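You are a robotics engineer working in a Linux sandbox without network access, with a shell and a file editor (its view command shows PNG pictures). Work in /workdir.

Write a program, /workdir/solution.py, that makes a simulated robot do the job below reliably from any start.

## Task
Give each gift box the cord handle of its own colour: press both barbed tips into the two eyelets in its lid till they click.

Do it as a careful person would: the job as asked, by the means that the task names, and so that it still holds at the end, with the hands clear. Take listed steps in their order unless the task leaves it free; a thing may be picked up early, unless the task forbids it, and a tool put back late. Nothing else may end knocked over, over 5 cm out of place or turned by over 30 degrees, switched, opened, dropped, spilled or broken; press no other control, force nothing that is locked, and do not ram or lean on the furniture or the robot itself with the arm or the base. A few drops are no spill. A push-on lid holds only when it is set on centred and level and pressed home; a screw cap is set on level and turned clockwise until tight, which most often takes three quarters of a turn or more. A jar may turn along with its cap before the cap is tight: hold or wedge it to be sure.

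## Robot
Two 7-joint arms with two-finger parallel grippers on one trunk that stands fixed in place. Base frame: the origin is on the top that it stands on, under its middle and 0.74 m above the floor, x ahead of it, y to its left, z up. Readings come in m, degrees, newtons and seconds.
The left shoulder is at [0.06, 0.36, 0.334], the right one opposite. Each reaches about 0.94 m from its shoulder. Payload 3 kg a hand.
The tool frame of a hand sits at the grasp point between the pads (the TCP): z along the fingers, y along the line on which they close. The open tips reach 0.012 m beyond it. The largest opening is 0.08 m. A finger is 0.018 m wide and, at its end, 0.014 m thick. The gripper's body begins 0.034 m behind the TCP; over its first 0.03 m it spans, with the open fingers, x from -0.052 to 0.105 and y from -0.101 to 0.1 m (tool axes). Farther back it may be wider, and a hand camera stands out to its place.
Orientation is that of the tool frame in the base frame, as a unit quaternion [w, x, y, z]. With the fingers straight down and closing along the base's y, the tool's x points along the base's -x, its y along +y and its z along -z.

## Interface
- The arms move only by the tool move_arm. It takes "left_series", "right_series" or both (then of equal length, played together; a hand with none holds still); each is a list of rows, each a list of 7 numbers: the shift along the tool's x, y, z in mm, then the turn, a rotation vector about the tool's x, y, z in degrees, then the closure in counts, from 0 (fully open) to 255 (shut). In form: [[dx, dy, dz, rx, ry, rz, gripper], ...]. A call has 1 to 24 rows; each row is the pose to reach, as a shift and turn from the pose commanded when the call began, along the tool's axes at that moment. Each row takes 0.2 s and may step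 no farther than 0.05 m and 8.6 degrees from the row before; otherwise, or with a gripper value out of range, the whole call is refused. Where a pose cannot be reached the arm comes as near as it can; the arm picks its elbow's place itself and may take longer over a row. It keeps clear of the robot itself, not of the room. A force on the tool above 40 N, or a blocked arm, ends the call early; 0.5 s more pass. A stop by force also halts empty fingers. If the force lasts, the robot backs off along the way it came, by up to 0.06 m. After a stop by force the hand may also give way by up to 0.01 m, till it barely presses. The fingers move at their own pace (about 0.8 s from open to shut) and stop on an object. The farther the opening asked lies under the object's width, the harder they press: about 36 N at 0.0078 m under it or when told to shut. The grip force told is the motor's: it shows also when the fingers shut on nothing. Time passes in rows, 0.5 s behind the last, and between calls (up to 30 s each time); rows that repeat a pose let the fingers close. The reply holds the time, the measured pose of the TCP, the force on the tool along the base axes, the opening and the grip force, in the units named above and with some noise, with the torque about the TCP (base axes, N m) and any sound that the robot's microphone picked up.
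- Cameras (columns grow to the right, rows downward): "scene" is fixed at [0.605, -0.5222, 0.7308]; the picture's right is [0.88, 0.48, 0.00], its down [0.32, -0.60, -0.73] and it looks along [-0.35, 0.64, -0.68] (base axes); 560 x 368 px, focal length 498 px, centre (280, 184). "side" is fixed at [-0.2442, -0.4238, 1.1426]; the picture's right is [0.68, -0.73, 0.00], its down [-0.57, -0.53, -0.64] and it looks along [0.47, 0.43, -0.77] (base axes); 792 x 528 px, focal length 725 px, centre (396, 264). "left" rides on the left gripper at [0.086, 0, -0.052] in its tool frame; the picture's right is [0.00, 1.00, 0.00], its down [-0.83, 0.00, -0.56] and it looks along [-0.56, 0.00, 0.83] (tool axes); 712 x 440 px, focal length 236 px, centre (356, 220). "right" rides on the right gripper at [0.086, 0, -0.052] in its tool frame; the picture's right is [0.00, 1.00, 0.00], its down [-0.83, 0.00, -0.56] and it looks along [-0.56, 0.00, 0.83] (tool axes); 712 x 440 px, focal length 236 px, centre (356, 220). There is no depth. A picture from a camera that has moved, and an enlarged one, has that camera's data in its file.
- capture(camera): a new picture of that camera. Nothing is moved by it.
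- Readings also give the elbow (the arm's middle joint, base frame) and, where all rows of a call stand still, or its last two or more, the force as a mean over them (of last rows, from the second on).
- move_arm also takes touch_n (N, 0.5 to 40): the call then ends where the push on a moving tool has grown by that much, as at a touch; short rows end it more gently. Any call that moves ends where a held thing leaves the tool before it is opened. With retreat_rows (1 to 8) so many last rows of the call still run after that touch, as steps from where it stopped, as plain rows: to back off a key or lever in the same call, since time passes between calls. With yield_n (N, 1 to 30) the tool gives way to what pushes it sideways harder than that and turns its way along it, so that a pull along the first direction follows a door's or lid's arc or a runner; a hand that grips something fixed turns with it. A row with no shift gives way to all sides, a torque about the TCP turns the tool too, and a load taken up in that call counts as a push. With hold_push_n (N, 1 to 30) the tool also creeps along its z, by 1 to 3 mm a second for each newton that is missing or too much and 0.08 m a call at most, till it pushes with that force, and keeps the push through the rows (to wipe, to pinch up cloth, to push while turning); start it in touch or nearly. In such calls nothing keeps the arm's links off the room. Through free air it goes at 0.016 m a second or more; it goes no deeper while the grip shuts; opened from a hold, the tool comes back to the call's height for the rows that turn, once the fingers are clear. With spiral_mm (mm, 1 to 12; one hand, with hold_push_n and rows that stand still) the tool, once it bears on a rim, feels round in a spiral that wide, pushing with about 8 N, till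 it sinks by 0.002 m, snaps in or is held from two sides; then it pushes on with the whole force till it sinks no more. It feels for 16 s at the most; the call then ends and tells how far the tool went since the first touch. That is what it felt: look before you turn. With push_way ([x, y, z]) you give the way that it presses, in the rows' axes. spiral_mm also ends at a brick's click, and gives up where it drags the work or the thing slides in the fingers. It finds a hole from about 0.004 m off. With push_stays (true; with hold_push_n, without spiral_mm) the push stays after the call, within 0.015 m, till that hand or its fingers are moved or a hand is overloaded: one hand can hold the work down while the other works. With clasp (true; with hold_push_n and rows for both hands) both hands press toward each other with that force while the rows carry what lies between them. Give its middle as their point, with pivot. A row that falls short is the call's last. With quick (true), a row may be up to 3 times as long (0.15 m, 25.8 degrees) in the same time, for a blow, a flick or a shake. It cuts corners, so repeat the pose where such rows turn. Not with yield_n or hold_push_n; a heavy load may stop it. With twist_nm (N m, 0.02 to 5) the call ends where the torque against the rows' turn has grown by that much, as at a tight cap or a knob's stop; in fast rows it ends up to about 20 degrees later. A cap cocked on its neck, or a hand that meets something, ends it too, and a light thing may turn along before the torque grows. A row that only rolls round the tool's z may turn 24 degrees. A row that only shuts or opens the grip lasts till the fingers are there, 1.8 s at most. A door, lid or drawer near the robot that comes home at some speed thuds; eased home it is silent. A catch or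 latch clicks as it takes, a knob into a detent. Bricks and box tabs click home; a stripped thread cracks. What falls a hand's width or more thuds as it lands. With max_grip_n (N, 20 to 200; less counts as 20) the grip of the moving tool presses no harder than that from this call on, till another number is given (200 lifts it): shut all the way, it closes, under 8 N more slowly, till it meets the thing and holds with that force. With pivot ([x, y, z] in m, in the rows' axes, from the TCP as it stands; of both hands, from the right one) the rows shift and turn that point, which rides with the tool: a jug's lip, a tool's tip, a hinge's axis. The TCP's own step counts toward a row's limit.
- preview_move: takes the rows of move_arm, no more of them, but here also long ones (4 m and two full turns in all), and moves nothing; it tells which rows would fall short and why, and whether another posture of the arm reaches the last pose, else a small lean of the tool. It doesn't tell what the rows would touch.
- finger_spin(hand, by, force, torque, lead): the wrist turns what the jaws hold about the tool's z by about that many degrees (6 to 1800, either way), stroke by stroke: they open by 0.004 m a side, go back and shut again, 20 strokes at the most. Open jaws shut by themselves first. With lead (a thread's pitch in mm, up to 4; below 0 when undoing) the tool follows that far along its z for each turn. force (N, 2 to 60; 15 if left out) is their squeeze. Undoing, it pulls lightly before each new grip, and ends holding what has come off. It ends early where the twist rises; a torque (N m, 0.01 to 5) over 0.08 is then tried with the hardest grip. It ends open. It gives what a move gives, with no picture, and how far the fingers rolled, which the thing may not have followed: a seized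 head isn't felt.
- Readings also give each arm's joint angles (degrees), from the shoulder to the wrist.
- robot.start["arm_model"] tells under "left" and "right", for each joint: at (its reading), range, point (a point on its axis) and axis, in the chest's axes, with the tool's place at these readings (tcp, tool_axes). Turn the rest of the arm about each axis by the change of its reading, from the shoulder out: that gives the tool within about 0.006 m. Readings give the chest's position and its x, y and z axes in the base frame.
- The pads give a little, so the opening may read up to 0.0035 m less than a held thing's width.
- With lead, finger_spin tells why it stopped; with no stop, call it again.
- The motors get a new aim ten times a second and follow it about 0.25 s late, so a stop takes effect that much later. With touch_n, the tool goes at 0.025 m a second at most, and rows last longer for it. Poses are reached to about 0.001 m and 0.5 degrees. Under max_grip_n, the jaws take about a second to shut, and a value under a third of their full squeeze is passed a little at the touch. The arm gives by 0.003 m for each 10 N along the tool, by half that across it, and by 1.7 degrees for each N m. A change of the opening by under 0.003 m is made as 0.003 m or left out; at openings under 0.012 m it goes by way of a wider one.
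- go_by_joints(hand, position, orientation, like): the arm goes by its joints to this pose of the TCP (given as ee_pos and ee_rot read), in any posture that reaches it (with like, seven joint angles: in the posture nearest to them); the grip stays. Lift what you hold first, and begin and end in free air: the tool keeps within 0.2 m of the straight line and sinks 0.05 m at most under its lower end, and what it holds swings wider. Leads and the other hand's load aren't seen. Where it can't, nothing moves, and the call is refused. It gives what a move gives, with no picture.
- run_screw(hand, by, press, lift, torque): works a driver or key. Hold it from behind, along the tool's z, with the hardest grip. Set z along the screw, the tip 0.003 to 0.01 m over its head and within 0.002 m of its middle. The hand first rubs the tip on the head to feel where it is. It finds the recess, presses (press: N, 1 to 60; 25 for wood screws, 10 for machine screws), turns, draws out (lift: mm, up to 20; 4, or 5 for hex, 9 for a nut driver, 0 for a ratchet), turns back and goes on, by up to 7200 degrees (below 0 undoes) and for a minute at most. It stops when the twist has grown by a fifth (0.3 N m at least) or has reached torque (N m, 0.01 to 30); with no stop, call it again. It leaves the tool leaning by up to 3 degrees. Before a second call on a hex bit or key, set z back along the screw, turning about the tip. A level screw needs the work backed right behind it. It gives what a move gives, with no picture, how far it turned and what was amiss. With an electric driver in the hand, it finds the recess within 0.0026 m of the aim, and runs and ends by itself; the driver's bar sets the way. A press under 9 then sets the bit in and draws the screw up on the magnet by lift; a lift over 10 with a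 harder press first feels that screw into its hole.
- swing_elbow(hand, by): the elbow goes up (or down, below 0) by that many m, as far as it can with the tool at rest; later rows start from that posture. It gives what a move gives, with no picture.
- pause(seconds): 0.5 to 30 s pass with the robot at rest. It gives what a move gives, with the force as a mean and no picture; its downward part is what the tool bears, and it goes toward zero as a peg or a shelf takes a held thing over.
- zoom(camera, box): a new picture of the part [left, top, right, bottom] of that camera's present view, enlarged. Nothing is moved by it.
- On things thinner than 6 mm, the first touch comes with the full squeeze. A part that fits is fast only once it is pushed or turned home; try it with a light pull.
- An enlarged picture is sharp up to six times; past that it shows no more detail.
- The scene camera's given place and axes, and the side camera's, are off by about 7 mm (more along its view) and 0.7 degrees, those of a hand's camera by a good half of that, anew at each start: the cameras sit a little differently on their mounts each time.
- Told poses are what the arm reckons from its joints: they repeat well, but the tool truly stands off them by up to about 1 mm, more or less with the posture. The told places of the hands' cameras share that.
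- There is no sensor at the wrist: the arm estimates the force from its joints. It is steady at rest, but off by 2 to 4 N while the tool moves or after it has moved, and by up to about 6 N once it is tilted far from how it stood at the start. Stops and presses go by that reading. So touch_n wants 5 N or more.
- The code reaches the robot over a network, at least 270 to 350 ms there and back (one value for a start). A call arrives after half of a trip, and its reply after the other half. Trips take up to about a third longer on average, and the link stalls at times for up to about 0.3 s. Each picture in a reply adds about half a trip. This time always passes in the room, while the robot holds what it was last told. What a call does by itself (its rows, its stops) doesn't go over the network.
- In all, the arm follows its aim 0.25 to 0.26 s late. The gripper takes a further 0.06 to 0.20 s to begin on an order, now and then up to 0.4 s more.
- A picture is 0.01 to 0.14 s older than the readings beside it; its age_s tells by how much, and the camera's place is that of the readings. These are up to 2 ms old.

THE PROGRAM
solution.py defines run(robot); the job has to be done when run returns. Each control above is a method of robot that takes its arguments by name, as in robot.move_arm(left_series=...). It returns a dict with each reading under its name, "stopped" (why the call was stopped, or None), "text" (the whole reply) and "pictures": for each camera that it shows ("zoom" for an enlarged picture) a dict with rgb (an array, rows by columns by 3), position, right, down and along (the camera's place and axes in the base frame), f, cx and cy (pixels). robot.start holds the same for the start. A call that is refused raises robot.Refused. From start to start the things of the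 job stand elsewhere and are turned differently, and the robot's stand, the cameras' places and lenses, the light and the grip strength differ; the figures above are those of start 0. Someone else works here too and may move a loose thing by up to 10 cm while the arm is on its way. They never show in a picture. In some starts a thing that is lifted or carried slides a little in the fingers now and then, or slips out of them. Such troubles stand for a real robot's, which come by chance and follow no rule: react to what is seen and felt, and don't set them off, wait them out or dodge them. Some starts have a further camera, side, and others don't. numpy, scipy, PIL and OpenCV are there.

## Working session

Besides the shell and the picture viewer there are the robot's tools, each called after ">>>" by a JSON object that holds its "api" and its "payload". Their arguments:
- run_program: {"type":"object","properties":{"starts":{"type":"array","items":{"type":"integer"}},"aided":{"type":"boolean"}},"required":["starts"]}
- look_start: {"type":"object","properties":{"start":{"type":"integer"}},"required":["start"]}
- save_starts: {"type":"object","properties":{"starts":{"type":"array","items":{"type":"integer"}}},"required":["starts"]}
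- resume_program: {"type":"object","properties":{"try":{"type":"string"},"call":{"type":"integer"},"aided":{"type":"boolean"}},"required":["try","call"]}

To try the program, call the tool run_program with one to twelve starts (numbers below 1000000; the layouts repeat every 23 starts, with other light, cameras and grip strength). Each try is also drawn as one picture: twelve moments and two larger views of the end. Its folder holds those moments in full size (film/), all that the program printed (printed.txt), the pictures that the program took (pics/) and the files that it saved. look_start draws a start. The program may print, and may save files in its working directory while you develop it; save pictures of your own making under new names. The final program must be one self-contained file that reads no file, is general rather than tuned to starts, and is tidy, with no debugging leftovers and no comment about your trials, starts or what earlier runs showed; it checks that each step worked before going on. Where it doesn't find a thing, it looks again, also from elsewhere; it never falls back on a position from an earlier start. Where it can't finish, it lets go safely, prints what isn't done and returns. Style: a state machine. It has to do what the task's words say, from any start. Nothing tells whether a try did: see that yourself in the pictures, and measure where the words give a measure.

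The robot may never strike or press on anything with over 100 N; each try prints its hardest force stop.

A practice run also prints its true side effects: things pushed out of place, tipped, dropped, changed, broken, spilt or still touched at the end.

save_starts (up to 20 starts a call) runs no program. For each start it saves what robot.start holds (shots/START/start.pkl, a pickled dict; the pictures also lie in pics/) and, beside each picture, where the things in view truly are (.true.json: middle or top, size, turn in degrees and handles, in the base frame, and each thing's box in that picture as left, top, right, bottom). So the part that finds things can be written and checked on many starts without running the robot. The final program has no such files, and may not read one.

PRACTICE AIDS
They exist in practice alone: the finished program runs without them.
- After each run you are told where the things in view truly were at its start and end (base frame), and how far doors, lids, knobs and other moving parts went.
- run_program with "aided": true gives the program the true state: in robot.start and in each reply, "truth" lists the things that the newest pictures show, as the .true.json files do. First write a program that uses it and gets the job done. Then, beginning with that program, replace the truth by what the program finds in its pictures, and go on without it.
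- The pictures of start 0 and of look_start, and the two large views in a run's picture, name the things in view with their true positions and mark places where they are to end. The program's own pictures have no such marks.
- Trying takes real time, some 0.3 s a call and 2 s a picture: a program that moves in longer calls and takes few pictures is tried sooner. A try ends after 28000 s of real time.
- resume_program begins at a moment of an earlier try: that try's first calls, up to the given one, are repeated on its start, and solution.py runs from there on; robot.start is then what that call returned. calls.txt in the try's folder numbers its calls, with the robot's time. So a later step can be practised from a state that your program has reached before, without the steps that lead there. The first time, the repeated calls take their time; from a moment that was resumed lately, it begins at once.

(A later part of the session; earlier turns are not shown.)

```bash
cd /workdir; cat src/a_head.py; cat src/d_world.py
```

```text
"""Give each gift box the cord handle of its own colour.

A tip is taken off the table with leaning fingers, turned barb-down and pressed
into an eyelet till it clicks. While the first tip is carried to its box, the
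second is laid out on the table where a hand can take it next.

Lengths are in m and angles in degrees. A hand pose is (x, y, z, heading, tilt).
"""
from dataclasses import dataclass, field, replace
from itertools import product, takewhile

import cv2
import numpy as np
from scipy.ndimage import gaussian_filter1d, map_coordinates
from scipy.optimize import least_squares, minimize
from scipy.spatial.transform import Rotation

# The things.
USUAL_BOXES = 3
BOX_HALF = np.array([0.060, 0.0375, 0.030])
LID_Z = 0.0605
LID_AREA = 4 * BOX_HALF[0] * BOX_HALF[1]
EYELET_GAP = 0.072
EYELET_RADIUS = 0.0035
SLEEVE_LENGTH = 0.024
SLEEVE_RADIUS = 0.0063
BARB_LENGTH = 0.012
TIP_LENGTH = SLEEVE_LENGTH + BARB_LENGTH
CORD_LENGTH = 0.21
# A tip's outline: how far behind the nose, and how far from the axis.
TIP_PROFILE = np.array([(0, 0), (0, 1.55), (4, 2.9), (4, 2.2), (8, 2.9), (8, 2.2), (12, 2.9),
                        (12, 5.15), (13, 6.0), (31.1, 6.0), (36.15, 3.05), (36.15, 0)]) / 1000

# The robot.
POLE = ((0.0, 0.0, 0.1), (-0.17, 0.0, 0.8), 0.03)
LINK_RADIUS = 0.065
CAMERA_AT = np.array([0.086, 0.0, -0.052])
CAMERA_AXES = np.array([[0.0, 1.0, 0.0], [-0.827, 0.0, -0.562], [-0.562, 0.0, 0.827]]).T
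SIDE_GIVE = 0.0001  # m per N
PARK_JOINTS = np.array([0.0, -40.0, 0.0, 100.0, 0.0, 120.0, 0.0])

# The method.
GRIP_BACK = 0.019
HEEL_BACK = 0.088
OPENING = 0.028
CAGE = 0.018
CARRY_Z = 0.34
LAY_OUT = 0.165
TRAIL = 0.18
HOVER = 0.028
AIM_HEIGHT = 0.005
BARB_UP = 22.0
SLANTS = (43.0, 50.0, 36.0)
# Fingers that close askew on a lying tip turn it into line: the angles, with what they cost.
SKEWS = {0.0: 0.0, -13.0: 1.0, 13.0: 1.0, -25.0: 4.0, 25.0: 4.0}
PRESS_HEADINGS = np.arange(-150.0, 151.0, 10.0)
# While the second tip lands: how far out from the eyelet, how high, how much more upright and how far swung the hand is.
LAY_OUT_PATH = ((0.175, 0.32, 35, 1.0), (0.175, 0.245, 30, 1.0), (0.12, 0.17, 15, 0.6), (0.06, 0.125, 5, 0.2))
# Camera places for a view of the table; distance, heading and tilt for views of the eyelets.
VIEWPOINTS = ((0.30, 0.0, 0.50), (0.24, 0.2, 0.40), (0.24, -0.2, 0.40), (0.42, 0.15, 0.42), (0.42, -0.15, 0.42))
CALIBRATION_VIEWS = ((0.2, 0.0, 15.0), (0.27, 55.0, -15.0), (0.2, 0.0, -25.0), (0.27, -55.0, -15.0))
# Where to feel for an eyelet, try after try: ahead of and to the left of where it was seen.
SEARCH = 0.0024 * np.array([(0, 0), (-1, 0), (1, 0), (-2, 0), (2, 0),
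                            (-0.5, 0.8), (0.5, -0.8), (0.5, 0.8), (-0.5, -0.8)])
DETOUR_COST = 3.0
PATIENCE = 16
MOST_FAULTS = 5

UP = np.array([0.0, 0.0, 1.0])
SIDE = np.array([0.0, 1.0, 0.0])
LEVEL = np.array([1.0, 1.0, 0.0])


# ---------------------------------------------------------------- geometry

def heading(angle):
    """Level unit vector(s) at this angle from the base's x."""
    a = np.radians(angle)
    return np.stack([np.cos(a), np.sin(a), np.zeros_like(a)], -1)


def bearing(vector):
    return float(np.degrees(np.arctan2(vector[1], vector[0])))


def length(vector):
    return np.sqrt(np.einsum("...i,...i", vector, vector))


def unit(vector):
    return vector / length(vector)[..., None]


def wrap(angle):
    return (angle + 180.0) % 360.0 - 180.0


def lean(angle, tilt):
    """Tool axes with the fingers leaning from straight down toward a heading, the camera behind them."""
    ahead, side = heading(angle), heading(np.add(angle, 90.0))
    t = np.radians(tilt)[..., None]
    x = -np.cos(t) * ahead - np.sin(t) * UP
    z = np.sin(t) * ahead - np.cos(t) * UP
    return np.stack([x, np.broadcast_to(side, x.shape), z], -1)


def frames(poses):
    poses = np.asarray(poses, float)
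    return poses[..., :3], lean(poses[..., 3], poses[..., 4])


def pose_with(tool_point, place, angle, tilt):
    """The pose that brings a point of the tool frame to a place."""
    return np.r_[place - lean(angle, tilt) @ tool_point, angle, tilt]


def raised(pose, by):
    return pose + np.r_[0.0, 0.0, by, 0.0, 0.0]


def at_height(pose, z):
    return raised(pose, z - pose[2])


def backed_off(pose):
    """The pose drawn back along the fingers and a little up."""
    return pose + np.r_[0.025 * UP - 0.06 * lean(*pose[3:])[:, 2], 0.0, 0.0]


def looking_at(target, distance, angle, tilt):
    """The pose that has the target in the middle of the hand camera's picture."""
    return pose_with(CAMERA_AT + distance * CAMERA_AXES[:, 2], target, angle, tilt)


def spin_of(turns):
    """The rotation vectors of rotation matrices, in radians."""
    sine = (turns[..., [2, 0, 1], [1, 2, 0]] - turns[..., [1, 2, 0], [2, 0, 1]]) / 2
    size = length(sine) + 1e-12
    return sine * (np.arctan2(size, (np.einsum("...ii", turns) - 1) / 2) / size)[..., None]


def block_distance(points, centre, angle, half):
    x, y, z = np.moveaxis(points - centre, -1, 0)
    cos, sin = np.cos(np.radians(angle)), np.sin(np.radians(angle))
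    out = np.abs([cos * x + sin * y, cos * y - sin * x, z]) - np.reshape(half, (3,) + (1,) * x.ndim)
    return np.sqrt((np.maximum(out, 0.0) ** 2).sum(0)) + np.minimum(out.max(0), 0.0)


def rod_distance(points, start, end, radius):
    offset, way = points - np.asarray(start, float), np.subtract(end, start)
    along, size = offset @ way, way @ way + 1e-12
    share = np.clip(along / size, 0.0, 1.0)
    return np.sqrt(np.abs(np.einsum("...i,...i", offset, offset) + share * (share * size - 2 * along))) - radius


def block_skin(low, high, spacing=21.0):
    """Points all over a block's faces, as spheres of no radius."""
    ticks = [np.linspace(a, b, int(np.ceil((b - a) / spacing)) + 1) for a, b in zip(low, high)]
    grid = np.array(list(product(*ticks)))
    skin = grid[((grid == low) | (grid == high)).any(1)]
    return np.c_[skin, np.zeros(len(skin))]


def hand_spheres():
    """The hand, its camera and the wrist as (x, y, z, radius) in the tool frame; the fingers are apart."""
    body = [block_skin((-17, -102, -60), (17, 102, -34)), block_skin((-28, -102, -110), (28, 102, -70)),
            block_skin((-52, -17, -83), (-30, 17, -45)), block_skin((75, -14, -84), (110, 14, -49)),
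            [(x, 0, -105 + 0.4 * x, 8) for x in (40, 55, 70)],
            [(0, 0, z, 48) for z in (-130, -165, -200, -235)],
            [(0, y, -145, 25) for y in (-70, 70)]]
    gap = OPENING * 500
    fingers = [(x, side * (gap + y), z, 0) for x in (-9, 9) for side in (-1, 1)
               for y, z in ((0, 12), (14, 12), (14, -6), (26, -24))]
    return np.vstack(body) / 1000, np.array(fingers) / 1000


HAND_BODY, HAND_FINGERS = hand_spheres()


# ---------------------------------------------------------------- the table and what is on it

@dataclass(eq=False)
class Box:
    hue: float
    middle: np.ndarray
    angle: float
    seated: list = field(default_factory=lambda: [False, False])
    mishaps: int = 0

    @property
    def empty(self):
        return [which for which in (0, 1) if not self.seated[which]]

    @property
    def anchor(self):
        """Where the cord leaves the tip that is in, or None."""
        return self.eyelet(self.seated.index(True)) + SLEEVE_LENGTH * UP if any(self.seated) else None

    def eyelet(self, which):
        return self.middle + (which - 0.5) * EYELET_GAP * heading(self.angle)

    def corners(self):
        axes = np.array([heading(self.angle), heading(self.angle + 90.0), UP])
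        return self.middle * [1, 1, 0.5] + (np.array(list(product((-1, 1), repeat=3))) * BOX_HALF) @ axes


@dataclass(eq=False)
class Tip:
    """A tip that lies flat: the middle of its sleeve's front face and its barb's heading.

    It is covered when another handle lies across its cord.
    """
    box: Box
    front: np.ndarray
    angle: float
    score: float = 0.0
    covered: bool = False

    @property
    def middle(self):
        return self.front - SLEEVE_LENGTH / 2 * heading(self.angle)

    @property
    def grip(self):
        return self.front - GRIP_BACK * heading(self.angle)

    def is_apart_from(self, other):
        return np.linalg.norm(self.middle - other.middle) > 0.011


@dataclass(eq=False)
class Hold:
    """A tip in the fingers: its nose in the tool frame, and its slant from the tool's x toward the tool's z.

    Its yaw is how far it points out of the plane between the pads.
    """
    nose: np.ndarray
    slant: float
    yaw: float = 0.0
    is_seen: bool = True

    @classmethod
    def of(cls, tip, place, turn):
        axis = unit(heading(tip.angle) @ turn * [1, 0, 1])
        return cls((tip.grip - place) @ turn * [1, 0, 1] + (BARB_LENGTH + GRIP_BACK) * axis, bearing(axis[::2]))

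    @property
    def axis(self):
        return heading(self.slant)[[0, 2, 1]]

    @property
    def middle(self):
        return self.nose - TIP_LENGTH / 2 * self.axis

    @property
    def stick_out(self):
        return self.nose @ self.axis

    @property
    def is_fit_to_press(self):
        """Whether the tip slants so that the hand can set it upright, and is held near the end of its sleeve."""
        return 27.0 < self.slant < 62.0 and abs(self.yaw) < 5.0 and 0.026 < self.stick_out < 0.0355

    def is_like(self, other):
        return length(self.nose - other.nose) < 0.0013 and abs(self.slant - other.slant) < 3.0

    def upright(self, place, angle):
        """The hand's pose that has the nose at a place, pointing down."""
        return pose_with(self.nose, place, angle, 90.0 - self.slant)


class World:
    """What the arms have to keep clear of."""

    def __init__(self):
        self.boxes = []
        self.tips = []
        self.cords = {}
        self.chart_foot = 0.52

    def distance(self, points, arm=None):
        """From points to the nearest thing on the table or round it; for an arm, the other arm is one of them."""
        x, y, z = np.moveaxis(points, -1, 0)
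        behind = x - self.chart_foot
        gaps = [np.maximum(0.486 * z - 0.874 * behind, z - 0.235), 0.19 - behind, 0.56 - np.abs(y),
                rod_distance(points, (0, 0, 0), (0, 0, 0.04), 0.06),
                block_distance(points, (-0.015, 0, 0.1), 0.0, (0.1, 0.035, 0.02)),
                rod_distance(points, *POLE)]
        if arm is not None:
            gaps += [rod_distance(points, *ends, 0.125) for ends in zip(arm.neighbour, arm.neighbour[1:])]
        for box in self.boxes:
            gaps.append(block_distance(points, box.middle * [1, 1, 0.5], box.angle, BOX_HALF))
            gaps += [rod_distance(points, box.eyelet(which), box.eyelet(which) + 0.02 * UP, 0.007)
                     for which in (0, 1) if box.seated[which]]
        return np.min(gaps, 0)

    def hand_cost(self, arm, place, turn, slack=0.0):
        """How tight it is for the hand at each tool pose; infinite where it would touch."""
        body = place[:, None] + HAND_BODY[:, :3] @ turn.transpose(0, 2, 1)
        fingers = place[:, None] + HAND_FINGERS[:, :3] @ turn.transpose(0, 2, 1)
        gaps = np.minimum(self.distance(body, arm), rod_distance(body, arm.foot, arm.foot + 0.08 * UP, 0.11))
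        room = (np.minimum(gaps + slack, body[..., 2] + 0.004) - HAND_BODY[:, 3]).min(1)
        return 2 * squeeze(room, 0.005, 0.025) + squeeze(self.distance(fingers).min(1) + slack / 3, 0.001, 0.004)

    def cord_gap(self, start, end, boxes):
        """How far from a line on the table the handles of these boxes keep, but for a few specks."""
        places = np.vstack([np.ones((6, 3))] + [self.cords[box] for box in boxes if box in self.cords])
        return np.partition(rod_distance(places * LEVEL, start * LEVEL, end * LEVEL, 0.0), 5)[5]

    def tangle(self, start, end, box):
        """How likely this box's handle is to catch another when laid along a line: from 0 to 1."""
        gap = self.cord_gap(start, end, [other for other in self.boxes if other is not box])
        return float(np.clip((0.06 - gap) / 0.05, 0.0, 1.0) ** 2)

    def table_room(self, arms, start, end):
        """How far a line on the table keeps from the boxes, the chart and the robot."""
        places = np.linspace(start, end, 6) * LEVEL + 0.03 * UP
        return min(self.distance(places, arm).min() for arm in arms)

    def arm_cost(self, arm, joints, slack=0.0):
        """How tight it is for the arm in each posture; the elbow, whose place is unsure, shuns the cameras' pole."""
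        links = arm.chain.link_spheres(joints)
        room = np.minimum(self.distance(links, arm), links[..., 2]).min(1) - LINK_RADIUS + slack
        from_pole = rod_distance(links, *POLE).min(1) - LINK_RADIUS + slack
        return squeeze(room, 0.005, 0.05) + 4.0 * squeeze(from_pole, 0.015, 0.06)


def squeeze(room, least, ample):
    """A cost that is nothing with ample room, 1 with the least, and infinite below that."""
    return np.where(room < least, np.inf, np.clip((ample - room) / (ample - least), 0.0, 1.0) ** 2)


# ---------------------------------------------------------------- planning

@dataclass(eq=False)
class Plan:
    """Poses for a hand to follow, with the arm's postures at the first and the last of them."""
    cost: float
    arm: Arm
    poses: np.ndarray
    joints: tuple
    about: object = None

    def is_like(self, other):
        off = np.abs(self.poses[-1] - other.poses[-1])
        return self.arm is other.arm and off[:3].max() < 0.03 and np.abs(wrap(off[3:])).max() < 12.0


def easiest(plans):
    return sorted((plan for plan in plans if np.isfinite(plan.cost)), key=lambda plan: plan.cost)


def least_cost(plans):
    return min((plan.cost for plan in plans), default=np.inf)


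def rehearse(world, arm, joints, paths, slack=0.0):
    """The strain on an arm that follows each path from a posture at its first pose.

    Near a limit of one of its joints, the elbow's apart, the robot swings the arm in ways that can't be foreseen.
    """
    strain = world.arm_cost(arm, joints, slack)
    for k in range(1, paths.shape[1]):
        change = paths[:, k] - paths[:, k - 1]
        change[:, 3] = wrap(change[:, 3])
        count = int((np.abs(change) / [0.07, 0.07, 0.07, 15.0, 15.0]).max()) + 1
        for step in range(1, count + 1):
            joints, margins = arm.chain.solve(*frames(paths[:, k - 1] + change * step / count), joints, rounds=4)
            margins = margins + 250.0 * slack
            limits = squeeze(margins.min(1), 4.0, 22.0) + 3.0 * squeeze(np.delete(margins, 3, 1).min(1), 4.0, 16.0)
            strain = np.maximum(strain, limits + world.arm_cost(arm, joints, slack))
    return joints, strain


def rate(world, arm, options, key=0):
    """Plans for those options (path, cost of its own, what it is about) that the arm can follow, easiest first.

    The postures are sought at the pose numbered key.
    """
    if not options:
        return []
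    paths = np.array([option[0] for option in options], float)
    place, turn = frames(paths)
    tight = np.zeros(len(paths))
    for k in sorted(range(paths.shape[1]), key=lambda k: abs(k - key)):
        free = np.isfinite(tight)
        tight[free] = np.maximum(tight[free], world.hand_cost(arm, place[free, k], turn[free, k]))
    index = np.flatnonzero(np.isfinite(tight))
    joints, count = arm.chain.seeds(place[index, key], turn[index, key])
    index = np.repeat(index, count)
    for k in range(key, -1, -1):
        joints, margins = arm.chain.solve(place[index, k], turn[index, k], joints, fresh=k == key)
        keep = np.flatnonzero(margins.min(1) > 4.0)
        keep = keep[np.unique(np.c_[index[keep], np.round(joints[keep] / 8.0)], return_index=True, axis=0)[1]]
        index, joints = index[keep], joints[keep]
    if not len(index):
        return []
    last, strain = rehearse(world, arm, joints, paths[index])
    total = tight[index] + strain + (joints[:, 2] ** 2 + last[:, 2] ** 2) / 200.0 ** 2
    best = {(index[i], *np.round(joints[i, 4:] / 90.0)): i for i in np.argsort(-total)}
    return easiest(Plan(total[i] + options[n][1], arm, paths[n], (joints[i], last[i]), options[n][2])
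                   for (n, *_), i in best.items())


def routes(world, arm, start, goal, load=None):
    """(cost, postures to go through) for the ways from one posture to another, easiest first.

    The load is the box whose handle is in the hand. It is carried low over the open table;
    where its cord is fast in the box, the hand stays near there and turns little.
    """
    anchor = load and load.anchor
    ends, turns = arm.chain.forward(np.array([start, goal]))[:2]
    cramped = np.isinf(world.hand_cost(arm, ends[:1], turns[:1]) + world.arm_cost(arm, start[None]))[0]
    ways = [[goal]]
    if anchor is None:
        ways += [[(start + goal) / 2 + [swing, -lift, 0, -lift / 2, 0, 0, 0], goal]
                 for lift, swing in product((15, 30), (0, -25, 25))] + [[PARK_JOINTS, goal]]
    for count in (1, 2, 3):
        share = np.arange(1, count + 1)[:, None] / (count + 1)
        places = ends[0] + (ends[1] - ends[0]) * share + 0.02 * UP
        joints, margins = arm.chain.solve(places, turns[0], start + (goal - start) * share, lever=0.0)
        if margins.min() > 2.0:
            ways.append([*joints, goal])

    def cost(way):
        stops = [start, *way]
        joints = np.vstack([np.linspace(a, b, 24 // len(way) + 2)[1:] for a, b in zip(stops, stops[1:])])
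        place, turn = arm.chain.forward(joints)[:2]
        tight = world.hand_cost(arm, place, turn) + world.arm_cost(arm, joints)
        escape = np.argmax(np.isfinite(tight)) if cramped else 0
        dip = max(ends[:, 2].min() - 0.02 - place[:, 2].min(), 0.0)
        total = tight[escape:].max() + 0.5 * escape + 30 * dip + 0.1 * len(way)
        if load is not None:
            total += 8 * np.maximum(place.max(0) - [load.middle[0], np.inf, CARRY_Z + 0.04], 0.0).sum()
        if anchor is not None:
            swing = length(spin_of(turn[:-1].transpose(0, 2, 1) @ turn[1:])).sum()
            total += squeeze(CORD_LENGTH - np.linalg.norm(place - anchor, axis=1).max(), 0.025, 0.05)
            total += (np.degrees(swing) / 180.0) ** 4
        return float(total)

    return sorted((way for way in zip(map(cost, ways), ways) if np.isfinite(way[0])), key=lambda way: way[0])


def effort(start, goal):
    return float((((goal - start) / 250.0) ** 2).sum())


def reached_from(world, start, plans, load=None, count=6):
    """The easiest of the plans when the way to them from a posture is counted in."""
    plans = easiest(replace(plan, cost=plan.cost + effort(start, plan.joints[0])) for plan in plans)[:count]
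    for plan in plans:
        ways = routes(world, plan.arm, start, plan.joints[0], load)
        plan.cost += ways[0][0] if ways else np.inf
    return easiest(plans)


def grasp_pose(tip, angle, tilt):
    """The pose that has the sleeve between the pads and the fingers' lowest edge just off the table."""
    slope = np.radians(abs(tilt))
    return np.r_[tip.grip[:2], 0.001 + 0.012 * np.cos(slope) + 0.009 * np.sin(slope), angle, tilt]


def way_down(grasp, box):
    """Straight down to a grasp, from as high as the tip can be lifted again."""
    return [at_height(grasp, 0.14 if any(box.seated) else CARRY_Z), raised(grasp, 0.11), raised(grasp, 0.035), grasp]


def way_in(hold, eyelet, angle):
    """From over the eyelet to the seat, and away along the fingers."""
    seat = hold.upright(eyelet - BARB_LENGTH * UP, angle)
    return [hold.upright(eyelet + HOVER * UP, angle), seat, backed_off(seat)]


def crowding(world, tip):
    """The cost of cords where the fingers close on a tip; another handle's may be lifted along."""
    place, side = tip.grip, heading(tip.angle + 90.0)
    own = min(world.cord_gap(place + 0.02 * way, place + 0.026 * way, [tip.box]) for way in (side, -side))
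    other = world.cord_gap(place - 0.024 * side, place + 0.024 * side, set(world.boxes) - {tip.box})
    return 1.5 * (own < 0.008) + 7.0 * (other < 0.014) + 4.0 * tip.covered


def usual_hold(slant):
    """How a tip sits in fingers that took it leaning toward its barb."""
    tip = Tip(None, SLEEVE_RADIUS * UP, 0.0)
    return Hold.of(tip, *frames(grasp_pose(tip, 180.0, -slant)))


def slant_cost(slant):
    return ((slant - SLANTS[0]) / 15.0) ** 2


def plan_takes(world, arm, tips, slant, skews=(0.0,)):
    """Plans for taking any of these tips with the fingers leaning toward the barb."""
    def has_room(tip, skew):
        """At the steepest slant the hand's heel is too low to pass over another tip."""
        heel = tip.front - HEEL_BACK * heading(tip.angle + skew)
        others = [other for other in world.tips if other.box is not tip.box]
        return slant < max(SLANTS) or all(length(other.middle - heel) > 0.04 for other in others)

    options = [(way_down(grasp_pose(tip, tip.angle + 180.0 + skew, -slant), tip.box), slant_cost(slant) + SKEWS[skew], tip)
               for tip, skew in product(tips, skews) if has_room(tip, skew)]
    return rate(world, arm, options, key=3)


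def plan_any_take(world, arm, tips, turns=(180.0,), skews=(0.0,)):
    """Plans for taking a tip in whatever way there is room for; with the camera over its barb it can be regripped."""
    options = [(way_down(grasp_pose(tip, tip.angle + turn + skew, tilt), tip.box),
                (tilt / 60.0) ** 2 + DETOUR_COST * (not turn) + SKEWS[skew] / 2, tip)
               for tip, turn, skew, tilt in product(tips, turns, skews, (-42, -28, -14, 0, 14, 24))]
    return rate(world, arm, options, key=3)


def plan_last_eyelet(world, arm, hold, box):
    """Plans for pressing a held tip into the eyelet that is left."""
    which, = box.empty
    eyelet = box.eyelet(which)
    to_first = bearing(box.middle - eyelet)
    options = [([hold.upright(eyelet + 0.08 * UP, angle)] + way_in(hold, eyelet, angle),
                float(abs(wrap(angle + 180.0 - to_first)) < 25.0), which) for angle in PRESS_HEADINGS]
    return rate(world, arm, options, key=2)


def plan_first_eyelet(world, arm, hold, box, ways_out):
    """Plans for letting the hanging tip down on the table and going on from there to an eyelet in view."""
    seats = rate(world, arm, [(way_in(hold, box.eyelet(which), angle), 0.0, (which, angle))
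                              for which, angle in product((0, 1), PRESS_HEADINGS)], key=1)
    seats, plans = sorted({seat.about for seat in seats}), []
    for swings in ((0.0,), (-35.0, 35.0), (-75.0, 75.0)):
        options = []
        for (which, out, cost), (there, angle), swing in product(ways_out, seats, swings):
            if which == there and abs(wrap(out - angle)) >= 75.0:
                last = way_in(hold, box.eyelet(which), angle)
                path = [np.r_[last[0][:2] + far * heading(out)[:2], z, angle + share * swing, last[0][4] - upright]
                        for far, z, upright, share in LAY_OUT_PATH]
                options.append((path + last, cost + abs(swing) / 100.0, which))
        plans += rate(world, arm, options, key=len(LAY_OUT_PATH) + 1)
        if least_cost(plans) < 4.0:
            break
    return easiest(plans)


def second_tip_costs(world, arms, tips):
    """For places where the second tip of a box might lie: how hard it would be to take it at all, and to press it in."""
    any_way, direct = dict.fromkeys(tips, 10.0), dict.fromkeys(tips, 10.0)
    for arm in arms:
        for take in plan_any_take(world, arm, tips):
            any_way[take.about] = min(any_way[take.about], take.cost)
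        for slant in SLANTS:
            presses = plan_last_eyelet(world, arm, usual_hold(slant), tips[0].box)
            for take, press in product(plan_takes(world, arm, tips, slant), presses):
                twist = (wrap(press.poses[0, 3] - take.poses[0, 3]) / 130.0) ** 4
                cost = take.cost + press.cost + effort(take.joints[0], press.joints[0]) + twist
                direct[take.about] = min(direct[take.about], cost)
    return np.array(list(any_way.values())), np.array(list(direct.values()))


def lay_outs(world, arms, box):
    """For a box without tips: (eyelet, heading from it, cost) for each good way to lay out the second tip."""
    found = []
    for which in (0, 1):
        tips = [Tip(box, (box.eyelet(which) + LAY_OUT * heading(out)) * LEVEL + SLEEVE_RADIUS * UP, out)
                for out in range(60, 301, 10)]
        box.seated[which] = True
        any_way, direct = second_tip_costs(world, arms, tips)
        box.seated[which] = False
        costs = gaussian_filter1d(0.8 * any_way + 0.2 * direct, 1.0, mode="constant", cval=10.0) + 0.5 * direct.min()
        for tip, cost in zip(tips, costs):
            line = tip.front - 0.06 * heading(tip.angle), tip.front + 0.02 * heading(tip.angle)
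            if world.table_room(arms, *line) > 0.025:
                found.append((which, tip.angle, cost + 6.0 * world.tangle(*line, box)))
    return sorted(found, key=lambda way: way[2])[:10]


def plan_presses(world, arms, box):
    """For each arm and slant: the plans for pressing the box's next tip in."""
    if any(box.seated):
        return {(arm, slant): plan_last_eyelet(world, arm, usual_hold(slant), box) for arm, slant in product(arms, SLANTS)}
    ways_out = lay_outs(world, arms, box)
    return {(arm, slant): plan_first_eyelet(world, arm, usual_hold(slant), box, ways_out)
            for arm, slant in product(arms, SLANTS)}


def onward_cost(world, joints, presses, box):
    """How hard it is to get from a posture to the best of these presses; only a tethered tip may have no way there."""
    return least_cost(reached_from(world, joints, presses, box) if any(box.seated) else presses)


def plan_handle(world, arms, box, tips):
    """Plans for taking one of these tips, with what follows counted in: pressing it in, or else a regrip first."""
    plans, presses = [], plan_presses(world, arms, box)
    for arm in arms:
        for slant in SLANTS:
            plans += [replace(take, cost=take.cost + onward_cost(world, take.joints[0], presses[arm, slant], box))
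                      for take in plan_takes(world, arm, tips, slant, SKEWS)[:4]]
        rest = min(20.0, *(least_cost(presses[arm, slant]) for slant in SLANTS)) + any(box.seated)
        plans += [replace(take, cost=take.cost + DETOUR_COST + rest)
                  for take in plan_any_take(world, arm, tips, (180.0, 0.0), SKEWS)]
    return easiest(plans)


def free_spots(world, arms, box):
    """(cost, tip, where its cord comes from) for places where a box's tip can be laid."""
    def lying(place, angle):
        return Tip(box, place * LEVEL + SLEEVE_RADIUS * UP, angle)

    if any(box.seated):
        spots = [((turn / 90.0) ** 2, lying(box.anchor + (LAY_OUT - abs(turn) / 4000) * heading(out), out + turn),
                  box.anchor + 0.08 * heading(out))
                 for out, turn in product(range(70, 291, 10), (0, 15, -15, 30, -30, 60, -60, 100, -100, 140, -140))]
    else:
        tips = [lying(np.array([x, y, 0.0]), angle) for x, y, angle in
                product((0.16, 0.22, 0.28, 0.34), np.arange(-0.4, 0.41, 0.08), range(0, 360, 30))]
        spots = [(0.3 * bool(bend), tip, tip.front - TRAIL * heading(tip.angle + bend))
                 for tip, bend in product(tips, (0, -50, 50))]
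    return [(cost + 6.0 * world.tangle(source, tip.front, box), tip, source) for cost, tip, source in spots
            if world.table_room(arms, source, tip.front) > 0.025]


def plan_lay_down(world, arms, arm, hold, box, regrip):
    """Plans for laying the held tip flat, or with its barb a little up, and its cord drawn out behind it.

    Those that are about a tip end with a new grip on it, the others with the hand drawn back.
    """
    backward = hold.axis[0] < 0
    flat = -wrap(hold.slant - 180.0 * backward)
    tilts = {np.clip(flat - up, -50.0, 24.0): up / 15.0 for up in ((0.0,) if backward else (BARB_UP, 0.0))}
    gripped = hold.nose - (BARB_LENGTH + GRIP_BACK) * hold.axis
    stops = ((0.0, 0.12),) if any(box.seated) else ((1.0, 0.32), (1.0, 0.245), (0.45, 0.115))
    spots, plans = free_spots(world, arms, box), []
    presses = plan_presses(world, arms, box) if regrip and not backward else {}
    for slant in [slant for slant in SLANTS if presses.get((arm, slant))] + [None] if spots else []:
        takes = [grasp_pose(tip, tip.angle + 180.0, -(slant or SLANTS[0])) for _, tip, _ in spots]
        tight = np.minimum(world.hand_cost(arm, *frames(takes)), np.inf if slant else 3.0)
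        options = []
        for ((cost, tip, source), take, more), tilt in product(zip(spots, takes, tight), tilts):
            place = take[:3] * LEVEL + SLEEVE_RADIUS * UP - 0.003 * tilts[tilt] * heading(tip.angle)
            end = pose_with(gripped, place, take[3] - 180.0 * backward, tilt)
            end[2] = max(end[2], grasp_pose(tip, 0.0, tilt)[2]) + 0.001
            back = np.r_[(source - end[:3])[:2], 0.0, 0.0, 0.0]
            last = take if slant else backed_off(end)
            path = [at_height(end + share * back, z) for share, z in stops] + [raised(end, 0.025), end]
            options.append((path + [last, at_height(last, 0.14)], cost + more + tilts[tilt], tip if slant else None))
        options = sorted(options, key=lambda option: option[1])[:400]
        for plan in rate(world, arm, options, key=len(stops) + 2)[:8]:
            onward = onward_cost(world, plan.joints[-1], presses[arm, slant], box) if slant else 20.0
            plans.append(replace(plan, cost=plan.cost + onward + slant_cost(slant or SLANTS[0])))
    return easiest(plans)


def plan_put_back(world, arm, grasp, box):
    """Plans for putting the held tip back where it was taken."""
    return rate(world, arm, [(way_down(grasp, box) + [raised(grasp, 0.035), raised(grasp, 0.11)], 40.0, None)], key=3)
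```

```bash
cd /workdir; cat src/e_job.py
```

```text
# ---------------------------------------------------------------- the job

class Job:
    """The state machine: each state is a method that returns the next one, or None at the end."""

    def __init__(self, robot):
        self.arms = [Arm(robot, side) for side in ("right", "left")]
        self.world = World()
        self.plan = None
        self.tip = None
        self.hold = None
        self.taken_at = None
        self.eyelet = None
        self.felt_lid = LID_Z
        self.tried = []
        self.refused = []
        self.misses = 0
        self.looks = 0
        self.reseats = 0

    @property
    def box(self):
        return self.tip.box

    @property
    def open_boxes(self):
        return [box for box in self.world.boxes if box.empty and box.mishaps < PATIENCE]

    # Moves and looks that several states use.

    def rise(self, z):
        if self.arm.place[2] < z - 0.005:
            self.arm.follow([at_height(self.arm.pose, z)])

    def travel(self, joints, load=None):
        """Bring the working arm to a posture; tell whether it got there."""
        self.arm.parked = False
        for attempt in range(4):
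            ways = routes(self.world, self.arm, self.arm.joints, joints, load)
            if not ways and load is None:
                self.rise(min(self.arm.place[2] + 0.1, 0.45))
            elif ways and all(self.arm.swing_to(stop) for stop in ways[attempt % len(ways)][1]):
                return True
            elif not ways or self.arm.reply.get("stopped"):
                break
        return False

    def park(self):
        if not self.arm.parked:
            self.rise(0.2)
            self.arm.parked = self.travel(PARK_JOINTS)

    def work_with(self, arm):
        if arm is not self.arm:
            self.park()
            self.arm = arm

    def go_to_any(self, poses):
        """Bring the empty hand to the easiest of these poses; the earlier ones are preferred."""
        plans = rate(self.world, self.arm, [([pose], 0.3 * k, None) for k, pose in enumerate(poses)])
        plans = easiest(replace(plan, cost=plan.cost + effort(self.arm.joints, plan.joints[0])) for plan in plans)
        return any(self.travel(plan.joints[0]) for plan in plans[:2])

    def overview(self, x, y, z):
        """A view of the table from a camera place high over it, or None."""
        if self.go_to_any([pose_with(CAMERA_AT, np.array([x, y, z]), angle, -20.0) for angle in (0.0, 15.0, -15.0)]):
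            return self.arm.look(np.array([x - 0.02, y, 0.0]), 0.61 * z)
        return None

    def boxes_moved(self, view):
        """Put each box where the view shows it; tell whether one was far from where it was thought to be."""
        moved = False
        for box in self.world.boxes:
            seen = find_box(view, box.hue, self.world.chart_foot + 0.02)
            if seen is None:
                continue
            turn = wrap(2 * (seen.angle - box.angle)) / 2
            seen.angle, seen.seated = box.angle + turn, box.seated
            far = length(seen.middle - box.middle) > 0.014 or abs(turn) > 10.0
            if far and (settle_on_eyelets(view, seen, 0.014) or not box.empty):
                box.middle, box.angle, moved = seen.middle, seen.angle, True
        return moved

    def find_tip_again(self, radius):
        """Look closely where the chosen tip was; tell whether it is still about there."""
        old = self.tip
        traces = Traces(self.arm.look(old.middle, radius), self.box, self.world.boxes, old.middle, radius, radius / 110)
        guesses = [np.r_[(old.grip + (GRIP_BACK + ahead) * heading(angle))[:2], angle]
                   for ahead, angle in product((0.0, 0.006), old.angle + np.array([0.0, -22.0, 22.0]))]
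        tip = max(map(traces.tip_near, guesses), key=lambda tip: tip.score)
        if tip.score < 0.7 or tip.is_apart_from(old) or abs(wrap(tip.angle - old.angle)) > 35.0:
            return False
        self.tip = tip
        return True

    def see_hold(self):
        """How the tip sits between the fingers, or None if it isn't seen there."""
        arm = self.arm
        return fit_hold(arm.look(arm.place + arm.turn @ self.hold.middle, 0.028), arm.place, arm.turn, self.hold)

    def still_held(self):
        """Check that the tip is in the fingers, and note how it sits there now."""
        if self.arm.holds:
            self.hold = self.see_hold() or replace(self.hold, is_seen=False)
        return self.arm.holds

    def over_eyelet(self, height):
        """The pose that has the nose so high over the place that is to be tried."""
        angle, off = self.plan.poses[-3, 3], SEARCH[self.misses]
        shift = off[0] * heading(angle) + off[1] * heading(angle + 90.0) + height * UP
        return self.hold.upright(self.eyelet + shift, angle)

    def way_to_hover(self):
        """Down to over the eyelet; where there is room, by a way that leaves the slack cord lying to one side."""
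        hover, across = self.over_eyelet(HOVER), heading(self.box.angle + 90.0)
        across = across * np.sign(across @ heading(hover[3]))
        for far in (0.05, 0.04, 0.03) if any(self.box.seated) else ():
            aside = hover + np.r_[far * across, 0.0, 0.0]
            way = [raised(aside, 0.05), raised(aside, -0.005), hover]
            if all(map(self.is_free, way)) and self.has_room(way, 0.004):
                return way
        return [hover]

    def is_free(self, pose):
        return np.isfinite(self.world.hand_cost(self.arm, *frames([pose]), slack=0.003)[0])

    def has_room(self, poses, slack=0.0):
        """Whether the arm, from the posture that it has now, keeps off its limits and the room on this way."""
        arm = self.arm
        return np.isfinite(rehearse(self.world, arm, arm.joints[None], np.array([[arm.pose, *poses]]), slack)[1][0])

    def set_out(self, plan, load=None):
        """Go to a plan's first pose; tell whether the rest of it can be followed from there."""
        rest = plan.poses[1:]
        return self.travel(plan.joints[0], load) and self.has_room(rest, 0.004) and self.arm.reaches(rest)

    def glide(self, poses, **options):
        """Go through the poses for as long as there is room for the arm; tell whether the last was reached."""
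        return all(self.has_room([pose], 0.012) and self.arm.follow([pose], **options) for pose in poses)

    def sight_eyelet(self, view):
        """Note where a view shows the eyelet, at the height that the lid is taken to have."""
        seen = find_eyelet(view, self.eyelet, 0.008)
        self.eyelet = self.eyelet if seen is None else seen

    def untried(self, plans):
        return [plan for plan in plans if not any(plan.is_like(old) for old in self.refused)]

    def another_way(self):
        self.refused.append(self.plan)
        return self.carry

    def mishap(self, state):
        self.box.mishaps += 1
        return state

    def set_down(self, regrip):
        """Lay the held tip on the table, or else as low as the hand can go; tell the plan that was followed."""
        world, arm, box = self.world, self.arm, self.box
        self.rise(0.13 if any(box.seated) else CARRY_Z)
        self.refused = []
        plans = plan_lay_down(world, self.arms, arm, self.hold, box, regrip)
        plans += plan_put_back(world, arm, self.taken_at, box)
        while arm.holds and len(self.refused) < 4:
            plan = next(iter(reached_from(world, arm.joints, self.untried(plans), box, 34)), None)
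            if plan is None:
                break
            if self.set_out(plan, box) and self.glide(plan.poses[1:-3], stride=0.025):
                arm.follow(plan.poses[-3:-2], touch_n=10.0)
                return plan
            self.refused.append(plan)
        lower = list(takewhile(self.is_free, (at_height(arm.pose, z) for z in np.arange(arm.place[2], 0.04, -0.01))))
        if arm.holds and lower:
            arm.follow(lower[-1:], touch_n=10.0)
        return None

    # The states.

    def start(self):
        """Take both hands up and out of the way."""
        for arm in self.arms:
            arm.set_opening(OPENING)
            arm.follow([at_height(arm.pose, 0.45) - [0.06, 0, 0, 0, 0]])
        for self.arm in self.arms[::-1]:
            self.park()
        return self.find_boxes

    def find_boxes(self):
        """Find the boxes by their colours and their eyelets."""
        world = self.world
        for place in VIEWPOINTS:
            view = self.overview(*place)
            for hue in [] if view is None else vivid_hues(view):
                box = find_box(view, hue, 1.0) if all(abs(wrap(hue - box.hue)) > 25 for box in world.boxes) else None
                if box and settle_on_eyelets(view, box, 0.016):
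                    world.boxes.append(box)
            if len(world.boxes) >= USUAL_BOXES:
                break
        if not world.boxes:
            return self.finish
        world.chart_foot = max(box.corners()[:, 0].max() for box in world.boxes)
        return self.calibrate

    def calibrate(self):
        """Find how each hand's camera sits on its mount, from views of the eyelets."""
        for arm in self.arms:
            self.work_with(arm)
            for _ in range(3):
                view = self.overview(*VIEWPOINTS[0])
                if view is None:
                    continue
                self.boxes_moved(view)
                views, middle = [view], np.mean([box.middle for box in self.world.boxes], 0)
                for far, angle, tilt in CALIBRATION_VIEWS:
                    if self.go_to_any([looking_at(middle, far + more, angle + turn, tilt)
                                       for more, turn in product((0.0, 0.04), (0.0, 10.0, -10.0))]):
                        views.append(arm.look())
                mount = fit_mount(views, np.array([box.eyelet(which) for box in self.world.boxes for which in (0, 1)]))
                if mount is not None:
                    arm.mount = mount
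                    break
        return self.survey

    def survey(self):
        """See where the boxes stand and the loose tips lie now."""
        world = self.world
        if not self.open_boxes:
            return self.finish
        world.tips = []
        for place in VIEWPOINTS:
            view = self.overview(*place)
            if view is None:
                continue
            self.boxes_moved(view)
            for box in world.boxes:
                settle_on_eyelets(view, box, 0.012)
                traces = Traces(view, box, world.boxes, np.array([0.17, 0.0, 0.0]), 0.48, 0.0015)
                known = [tip for tip in world.tips if tip.box is box]
                tips = [tip for tip in traces.tips() if tip.front[0] < world.chart_foot + 0.02
                        and all(tip.is_apart_from(other) for other in known)]
                world.tips += tips[:len(box.empty) - len(known)]
                if not known:
                    world.cords[box] = traces.places
            if all(any(tip.box is box for tip in world.tips) for box in self.open_boxes):
                break
        return self.choose

    def choose(self):
        """Pick a tip, a hand and a way to take it; a handle that is half in is preferred."""
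        world, plans = self.world, []
        for box in self.open_boxes:
            tips = [tip for tip in world.tips if tip.box is box]
            plans += plan_handle(world, self.arms, box, tips) if tips else []
        costs = {tip: crowding(world, tip) - 4.0 * any(tip.box.seated) for tip in world.tips}
        for plan in plans:
            plan.cost += costs[plan.about] + 0.2 * (plan.arm is not self.arm)
            plan.cost += sum(0.5 + 3.0 * plan.is_like(old) for old in self.tried if not plan.about.is_apart_from(old.about))
        if plans:
            self.plan = easiest(plans)[0]
            self.tip = self.plan.about
            return self.approach
        for box in self.open_boxes:
            box.mishaps += PATIENCE // 2
        self.work_with(self.arms[self.arm is self.arms[0]])
        return self.survey

    def approach(self):
        """Come down over the tip, checking on the way that it and the boxes are where they were."""
        plan, arm, first = self.plan, self.plan.arm, self.tip
        self.work_with(arm)
        self.tried.append(plan)
        if not (self.set_out(plan) and arm.follow(plan.poses[1:2])):
            return self.mishap(self.choose)
        if self.boxes_moved(arm.look()) or not self.find_tip_again(0.09):
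            return self.mishap(self.survey)

        def grasp():
            return grasp_pose(self.tip, plan.poses[3, 3] + wrap(self.tip.angle - first.angle), plan.poses[3, 4])

        if not (self.is_free(grasp()) and self.glide([raised(grasp(), 0.035)]) and self.find_tip_again(0.05)):
            return self.mishap(self.let_go)
        arm.follow([raised(grasp(), 0.02), grasp()], touch_n=12.0)
        return self.grasp if length(arm.place - grasp()[:3]) < 0.005 else self.mishap(self.let_go)

    def grasp(self):
        """Shut the fingers on the sleeve and lift it; a tip that they have to turn into line takes a second squeeze."""
        arm = self.arm
        is_askew = abs(wrap(2 * (arm.pose[3] - self.tip.angle))) / 2 > 6.0
        for width in (0.008, CAGE, 0.0) if is_askew else (0.0,):
            arm.grip(width)
        if not arm.holds:
            return self.mishap(self.let_go)
        self.hold, self.taken_at, self.refused = Hold.of(self.tip, arm.place, arm.turn), arm.pose, []
        self.rise(0.05)
        return self.carry if self.still_held() else self.mishap(self.let_go)

    def carry(self):
        """Take the tip toward an eyelet, if it sits well in the fingers and there is a way."""
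        world, arm, box = self.world, self.arm, self.box
        if arm.holds:
            self.rise(0.13 if any(box.seated) else CARRY_Z)
        if not self.still_held():
            return self.mishap(self.let_go)
        if box.mishaps >= PATIENCE or len(self.refused) > 3 or not (self.hold.is_seen or box.mishaps > 5):
            return self.put_away
        if not self.hold.is_fit_to_press:
            return self.lay_down
        if any(box.seated):
            plans = plan_last_eyelet(world, arm, self.hold, box)
        else:
            plans = plan_first_eyelet(world, arm, self.hold, box, lay_outs(world, self.arms, box))
        plans = reached_from(world, arm.joints, self.untried(plans), box, 10)
        if not plans:
            return self.lay_down
        self.plan, self.misses, self.looks, self.reseats = plans[0], 0, 0, 0
        return self.locate_eyelet if self.set_out(self.plan, box) else self.another_way()

    def locate_eyelet(self):
        """Measure the eyelet with this hand's own camera on the way down, and bring the barb over it."""
        arm, box, which = self.arm, self.box, self.plan.about
        if not self.still_held():
            return self.mishap(self.let_go)
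        if self.boxes_moved(arm.look()) or not self.hold.is_fit_to_press:
            return self.mishap(self.carry)
        way = list(self.plan.poses[1:-3])
        while way and not arm.sees(box.eyelet(which)):
            if not self.glide([way.pop(0)], stride=0.025):
                return self.another_way()
        view = arm.look(box.middle, 0.06)
        settle_on_eyelets(view, box, 0.012)
        self.eyelet = box.eyelet(which)
        self.sight_eyelet(view)
        return self.line_up if self.glide(way + self.way_to_hover(), stride=0.025) else self.another_way()

    def line_up(self):
        """From close by, correct the eyelet's place across the line of sight."""
        arm = self.arm
        if not self.still_held():
            return self.mishap(self.let_go)
        seen, side = find_eyelet(arm.look(self.eyelet, 0.02), self.eyelet, 0.004), arm.turn[:, 1] * LEVEL
        if seen is not None and abs(side @ (seen - self.eyelet)) < 0.0017:
            self.eyelet = self.eyelet + side * (side @ (seen - self.eyelet))
        return self.aim if self.hold.is_seen else self.another_way()

    def aim(self):
        """Set the barb upright just over the eyelet, anew for as long as it shifts in the fingers."""
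        for _ in range(4):
            before, seat = self.hold, self.over_eyelet(-BARB_LENGTH)
            if not (before.is_fit_to_press and self.is_free(seat)):
                return self.mishap(self.carry)
            if not (self.has_room([seat], 0.008) and self.arm.follow([self.over_eyelet(AIM_HEIGHT)], stride=0.012)):
                break
            if not self.still_held():
                return self.mishap(self.let_go)
            if self.hold.is_like(before):
                return self.press
        return self.another_way()

    def press(self):
        """Push down in short steps till the barb clicks.

        The arm's give tells how hard it bears. The lid stops the barb dead; in the eyelet it sinks on under the load.
        """
        arm = self.arm
        top, at_rest = arm.place[2], arm.read("wrist_force")
        height = top + (arm.turn @ self.hold.nose)[2] - self.eyelet[2]
        asked, gone, give, sunk, inside = 0.0, 0.0, 0.0, 0.0, False
        for step in (0.006, *[0.002] * 3, *[0.003] * 6):
            free = arm.nudge(SIDE_GIVE * (arm.read("wrist_force") - at_rest) * LEVEL * inside - step * UP)
            advance = top - arm.place[2] - gone
            sunk += advance * (give > 0.001)
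            asked, gone, give = asked + step, gone + advance, give + step - advance
            inside = gone - height > (0.001 if sunk > 0.0008 else 0.0055)
            if "snap" in arm.reply["text"]:
                arm.nudge(-0.0025 * UP)
                arm.nudge(max(asked + 0.0015 - (top - arm.place[2]), 0.0) * UP)
                self.box.seated[self.plan.about] = True
                return self.let_go
            if not free or give > (0.0075 + 0.001 * self.reseats if inside else 0.0034) or gone - height > 0.015:
                break
        if inside and give > 0.002 and self.reseats < 3 and arm.holds:
            arm.nudge((give - 0.001) * UP)
            return self.reseat
        arm.nudge((asked + max(AIM_HEIGHT - height, 0.0)) * UP)
        self.misses += 1
        self.felt_lid = self.eyelet[2] + height - gone
        if inside or self.misses == len(SEARCH) or abs(self.felt_lid - LID_Z) > 0.0055:
            return self.mishap(self.put_away)
        is_news = not self.looks or abs(self.felt_lid - self.eyelet[2]) > 0.0012
        return self.look_again if is_news and self.looks < 3 else self.aim

    def look_again(self):
        """After a miss, measure the eyelet anew from straight above, at the height where the lid was felt."""
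        self.eyelet, self.misses, self.looks = np.r_[self.eyelet[:2], self.felt_lid], 0, self.looks + 1
        if self.glide([self.over_eyelet(0.07)], stride=0.02):
            self.sight_eyelet(self.arm.look(self.eyelet, 0.03))
        return self.line_up if self.glide(self.way_to_hover(), stride=0.02) else self.another_way()

    def reseat(self):
        """With the barb part way in, let the tip stand free, and take hold of it as it stands."""
        arm = self.arm
        self.reseats += 1
        arm.grip(CAGE)
        standing = self.see_hold()
        if standing is not None:
            self.eyelet = self.eyelet + arm.turn[:, 1] * LEVEL * (standing.nose[1] - self.hold.nose[1])
        self.hold.nose = self.hold.nose - max(self.hold.stick_out - BARB_LENGTH - GRIP_BACK, 0.0) * self.hold.axis
        arm.follow([self.over_eyelet(-0.007)], stride=0.012)
        arm.grip(0.0)
        return self.press if arm.holds else self.mishap(self.let_go)

    def lay_down(self):
        """Lay the tip flat where the fingers can take a better hold of it."""
        self.plan = self.set_down(regrip=True)
        return self.mishap(self.regrip if self.plan and self.plan.about and self.arm.holds else self.let_go)

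    def put_away(self):
        """Lay the tip flat in order to look at everything anew."""
        self.set_down(regrip=False)
        return self.mishap(self.let_go)

    def regrip(self):
        """With the tip lying between them, open the fingers a little and lean them toward its barb."""
        arm, take = self.arm, self.plan.poses[-2]
        self.tip = self.plan.about
        arm.grip(CAGE)
        arm.follow([raised(take, 0.002)], touch_n=12.0)
        if self.find_tip_again(0.03) and self.is_free(grasp_pose(self.tip, *take[3:])):
            take = grasp_pose(self.tip, *take[3:])
        arm.follow([take], touch_n=12.0)
        return self.grasp if length(arm.place - take[:3]) < 0.005 else self.let_go

    def let_go(self):
        """Open the fingers and draw the hand back along them, then up."""
        arm = self.arm
        arm.grip(OPENING)
        if arm.place[2] < 0.12 and self.is_free(backed_off(arm.pose)):
            arm.follow([backed_off(arm.pose)], stride=0.015)
        self.rise(0.2)
        return self.survey

    def recover(self):
        """After a step that broke off: put down what is held and look at everything anew."""
        if not self.world.boxes:
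            return self.find_boxes
        return self.put_away if self.arm.holds else self.let_go

    def finish(self):
        """Take the hands out of the way."""
        for self.arm in (self.arm, *self.arms):
            self.park()
        return None

    def report(self):
        if not self.world.boxes:
            print("Not done: no gift box was found.")
        for box in self.world.boxes:
            if box.empty:
                print(f"Not done: {len(box.empty)} of 2 tips aren't in the box at {box.middle[:2].round(2)}.")


def run(robot):
    job = Job(robot)
    state, fallbacks = job.start, [job.finish, job.let_go] + [job.recover] * MOST_FAULTS
    while state:
        try:
            state = state()
        except Exception as fault:
            print(f"The step {state.__name__} broke off: {fault}")
            state = fallbacks.pop() if fallbacks else None
    job.report()
```

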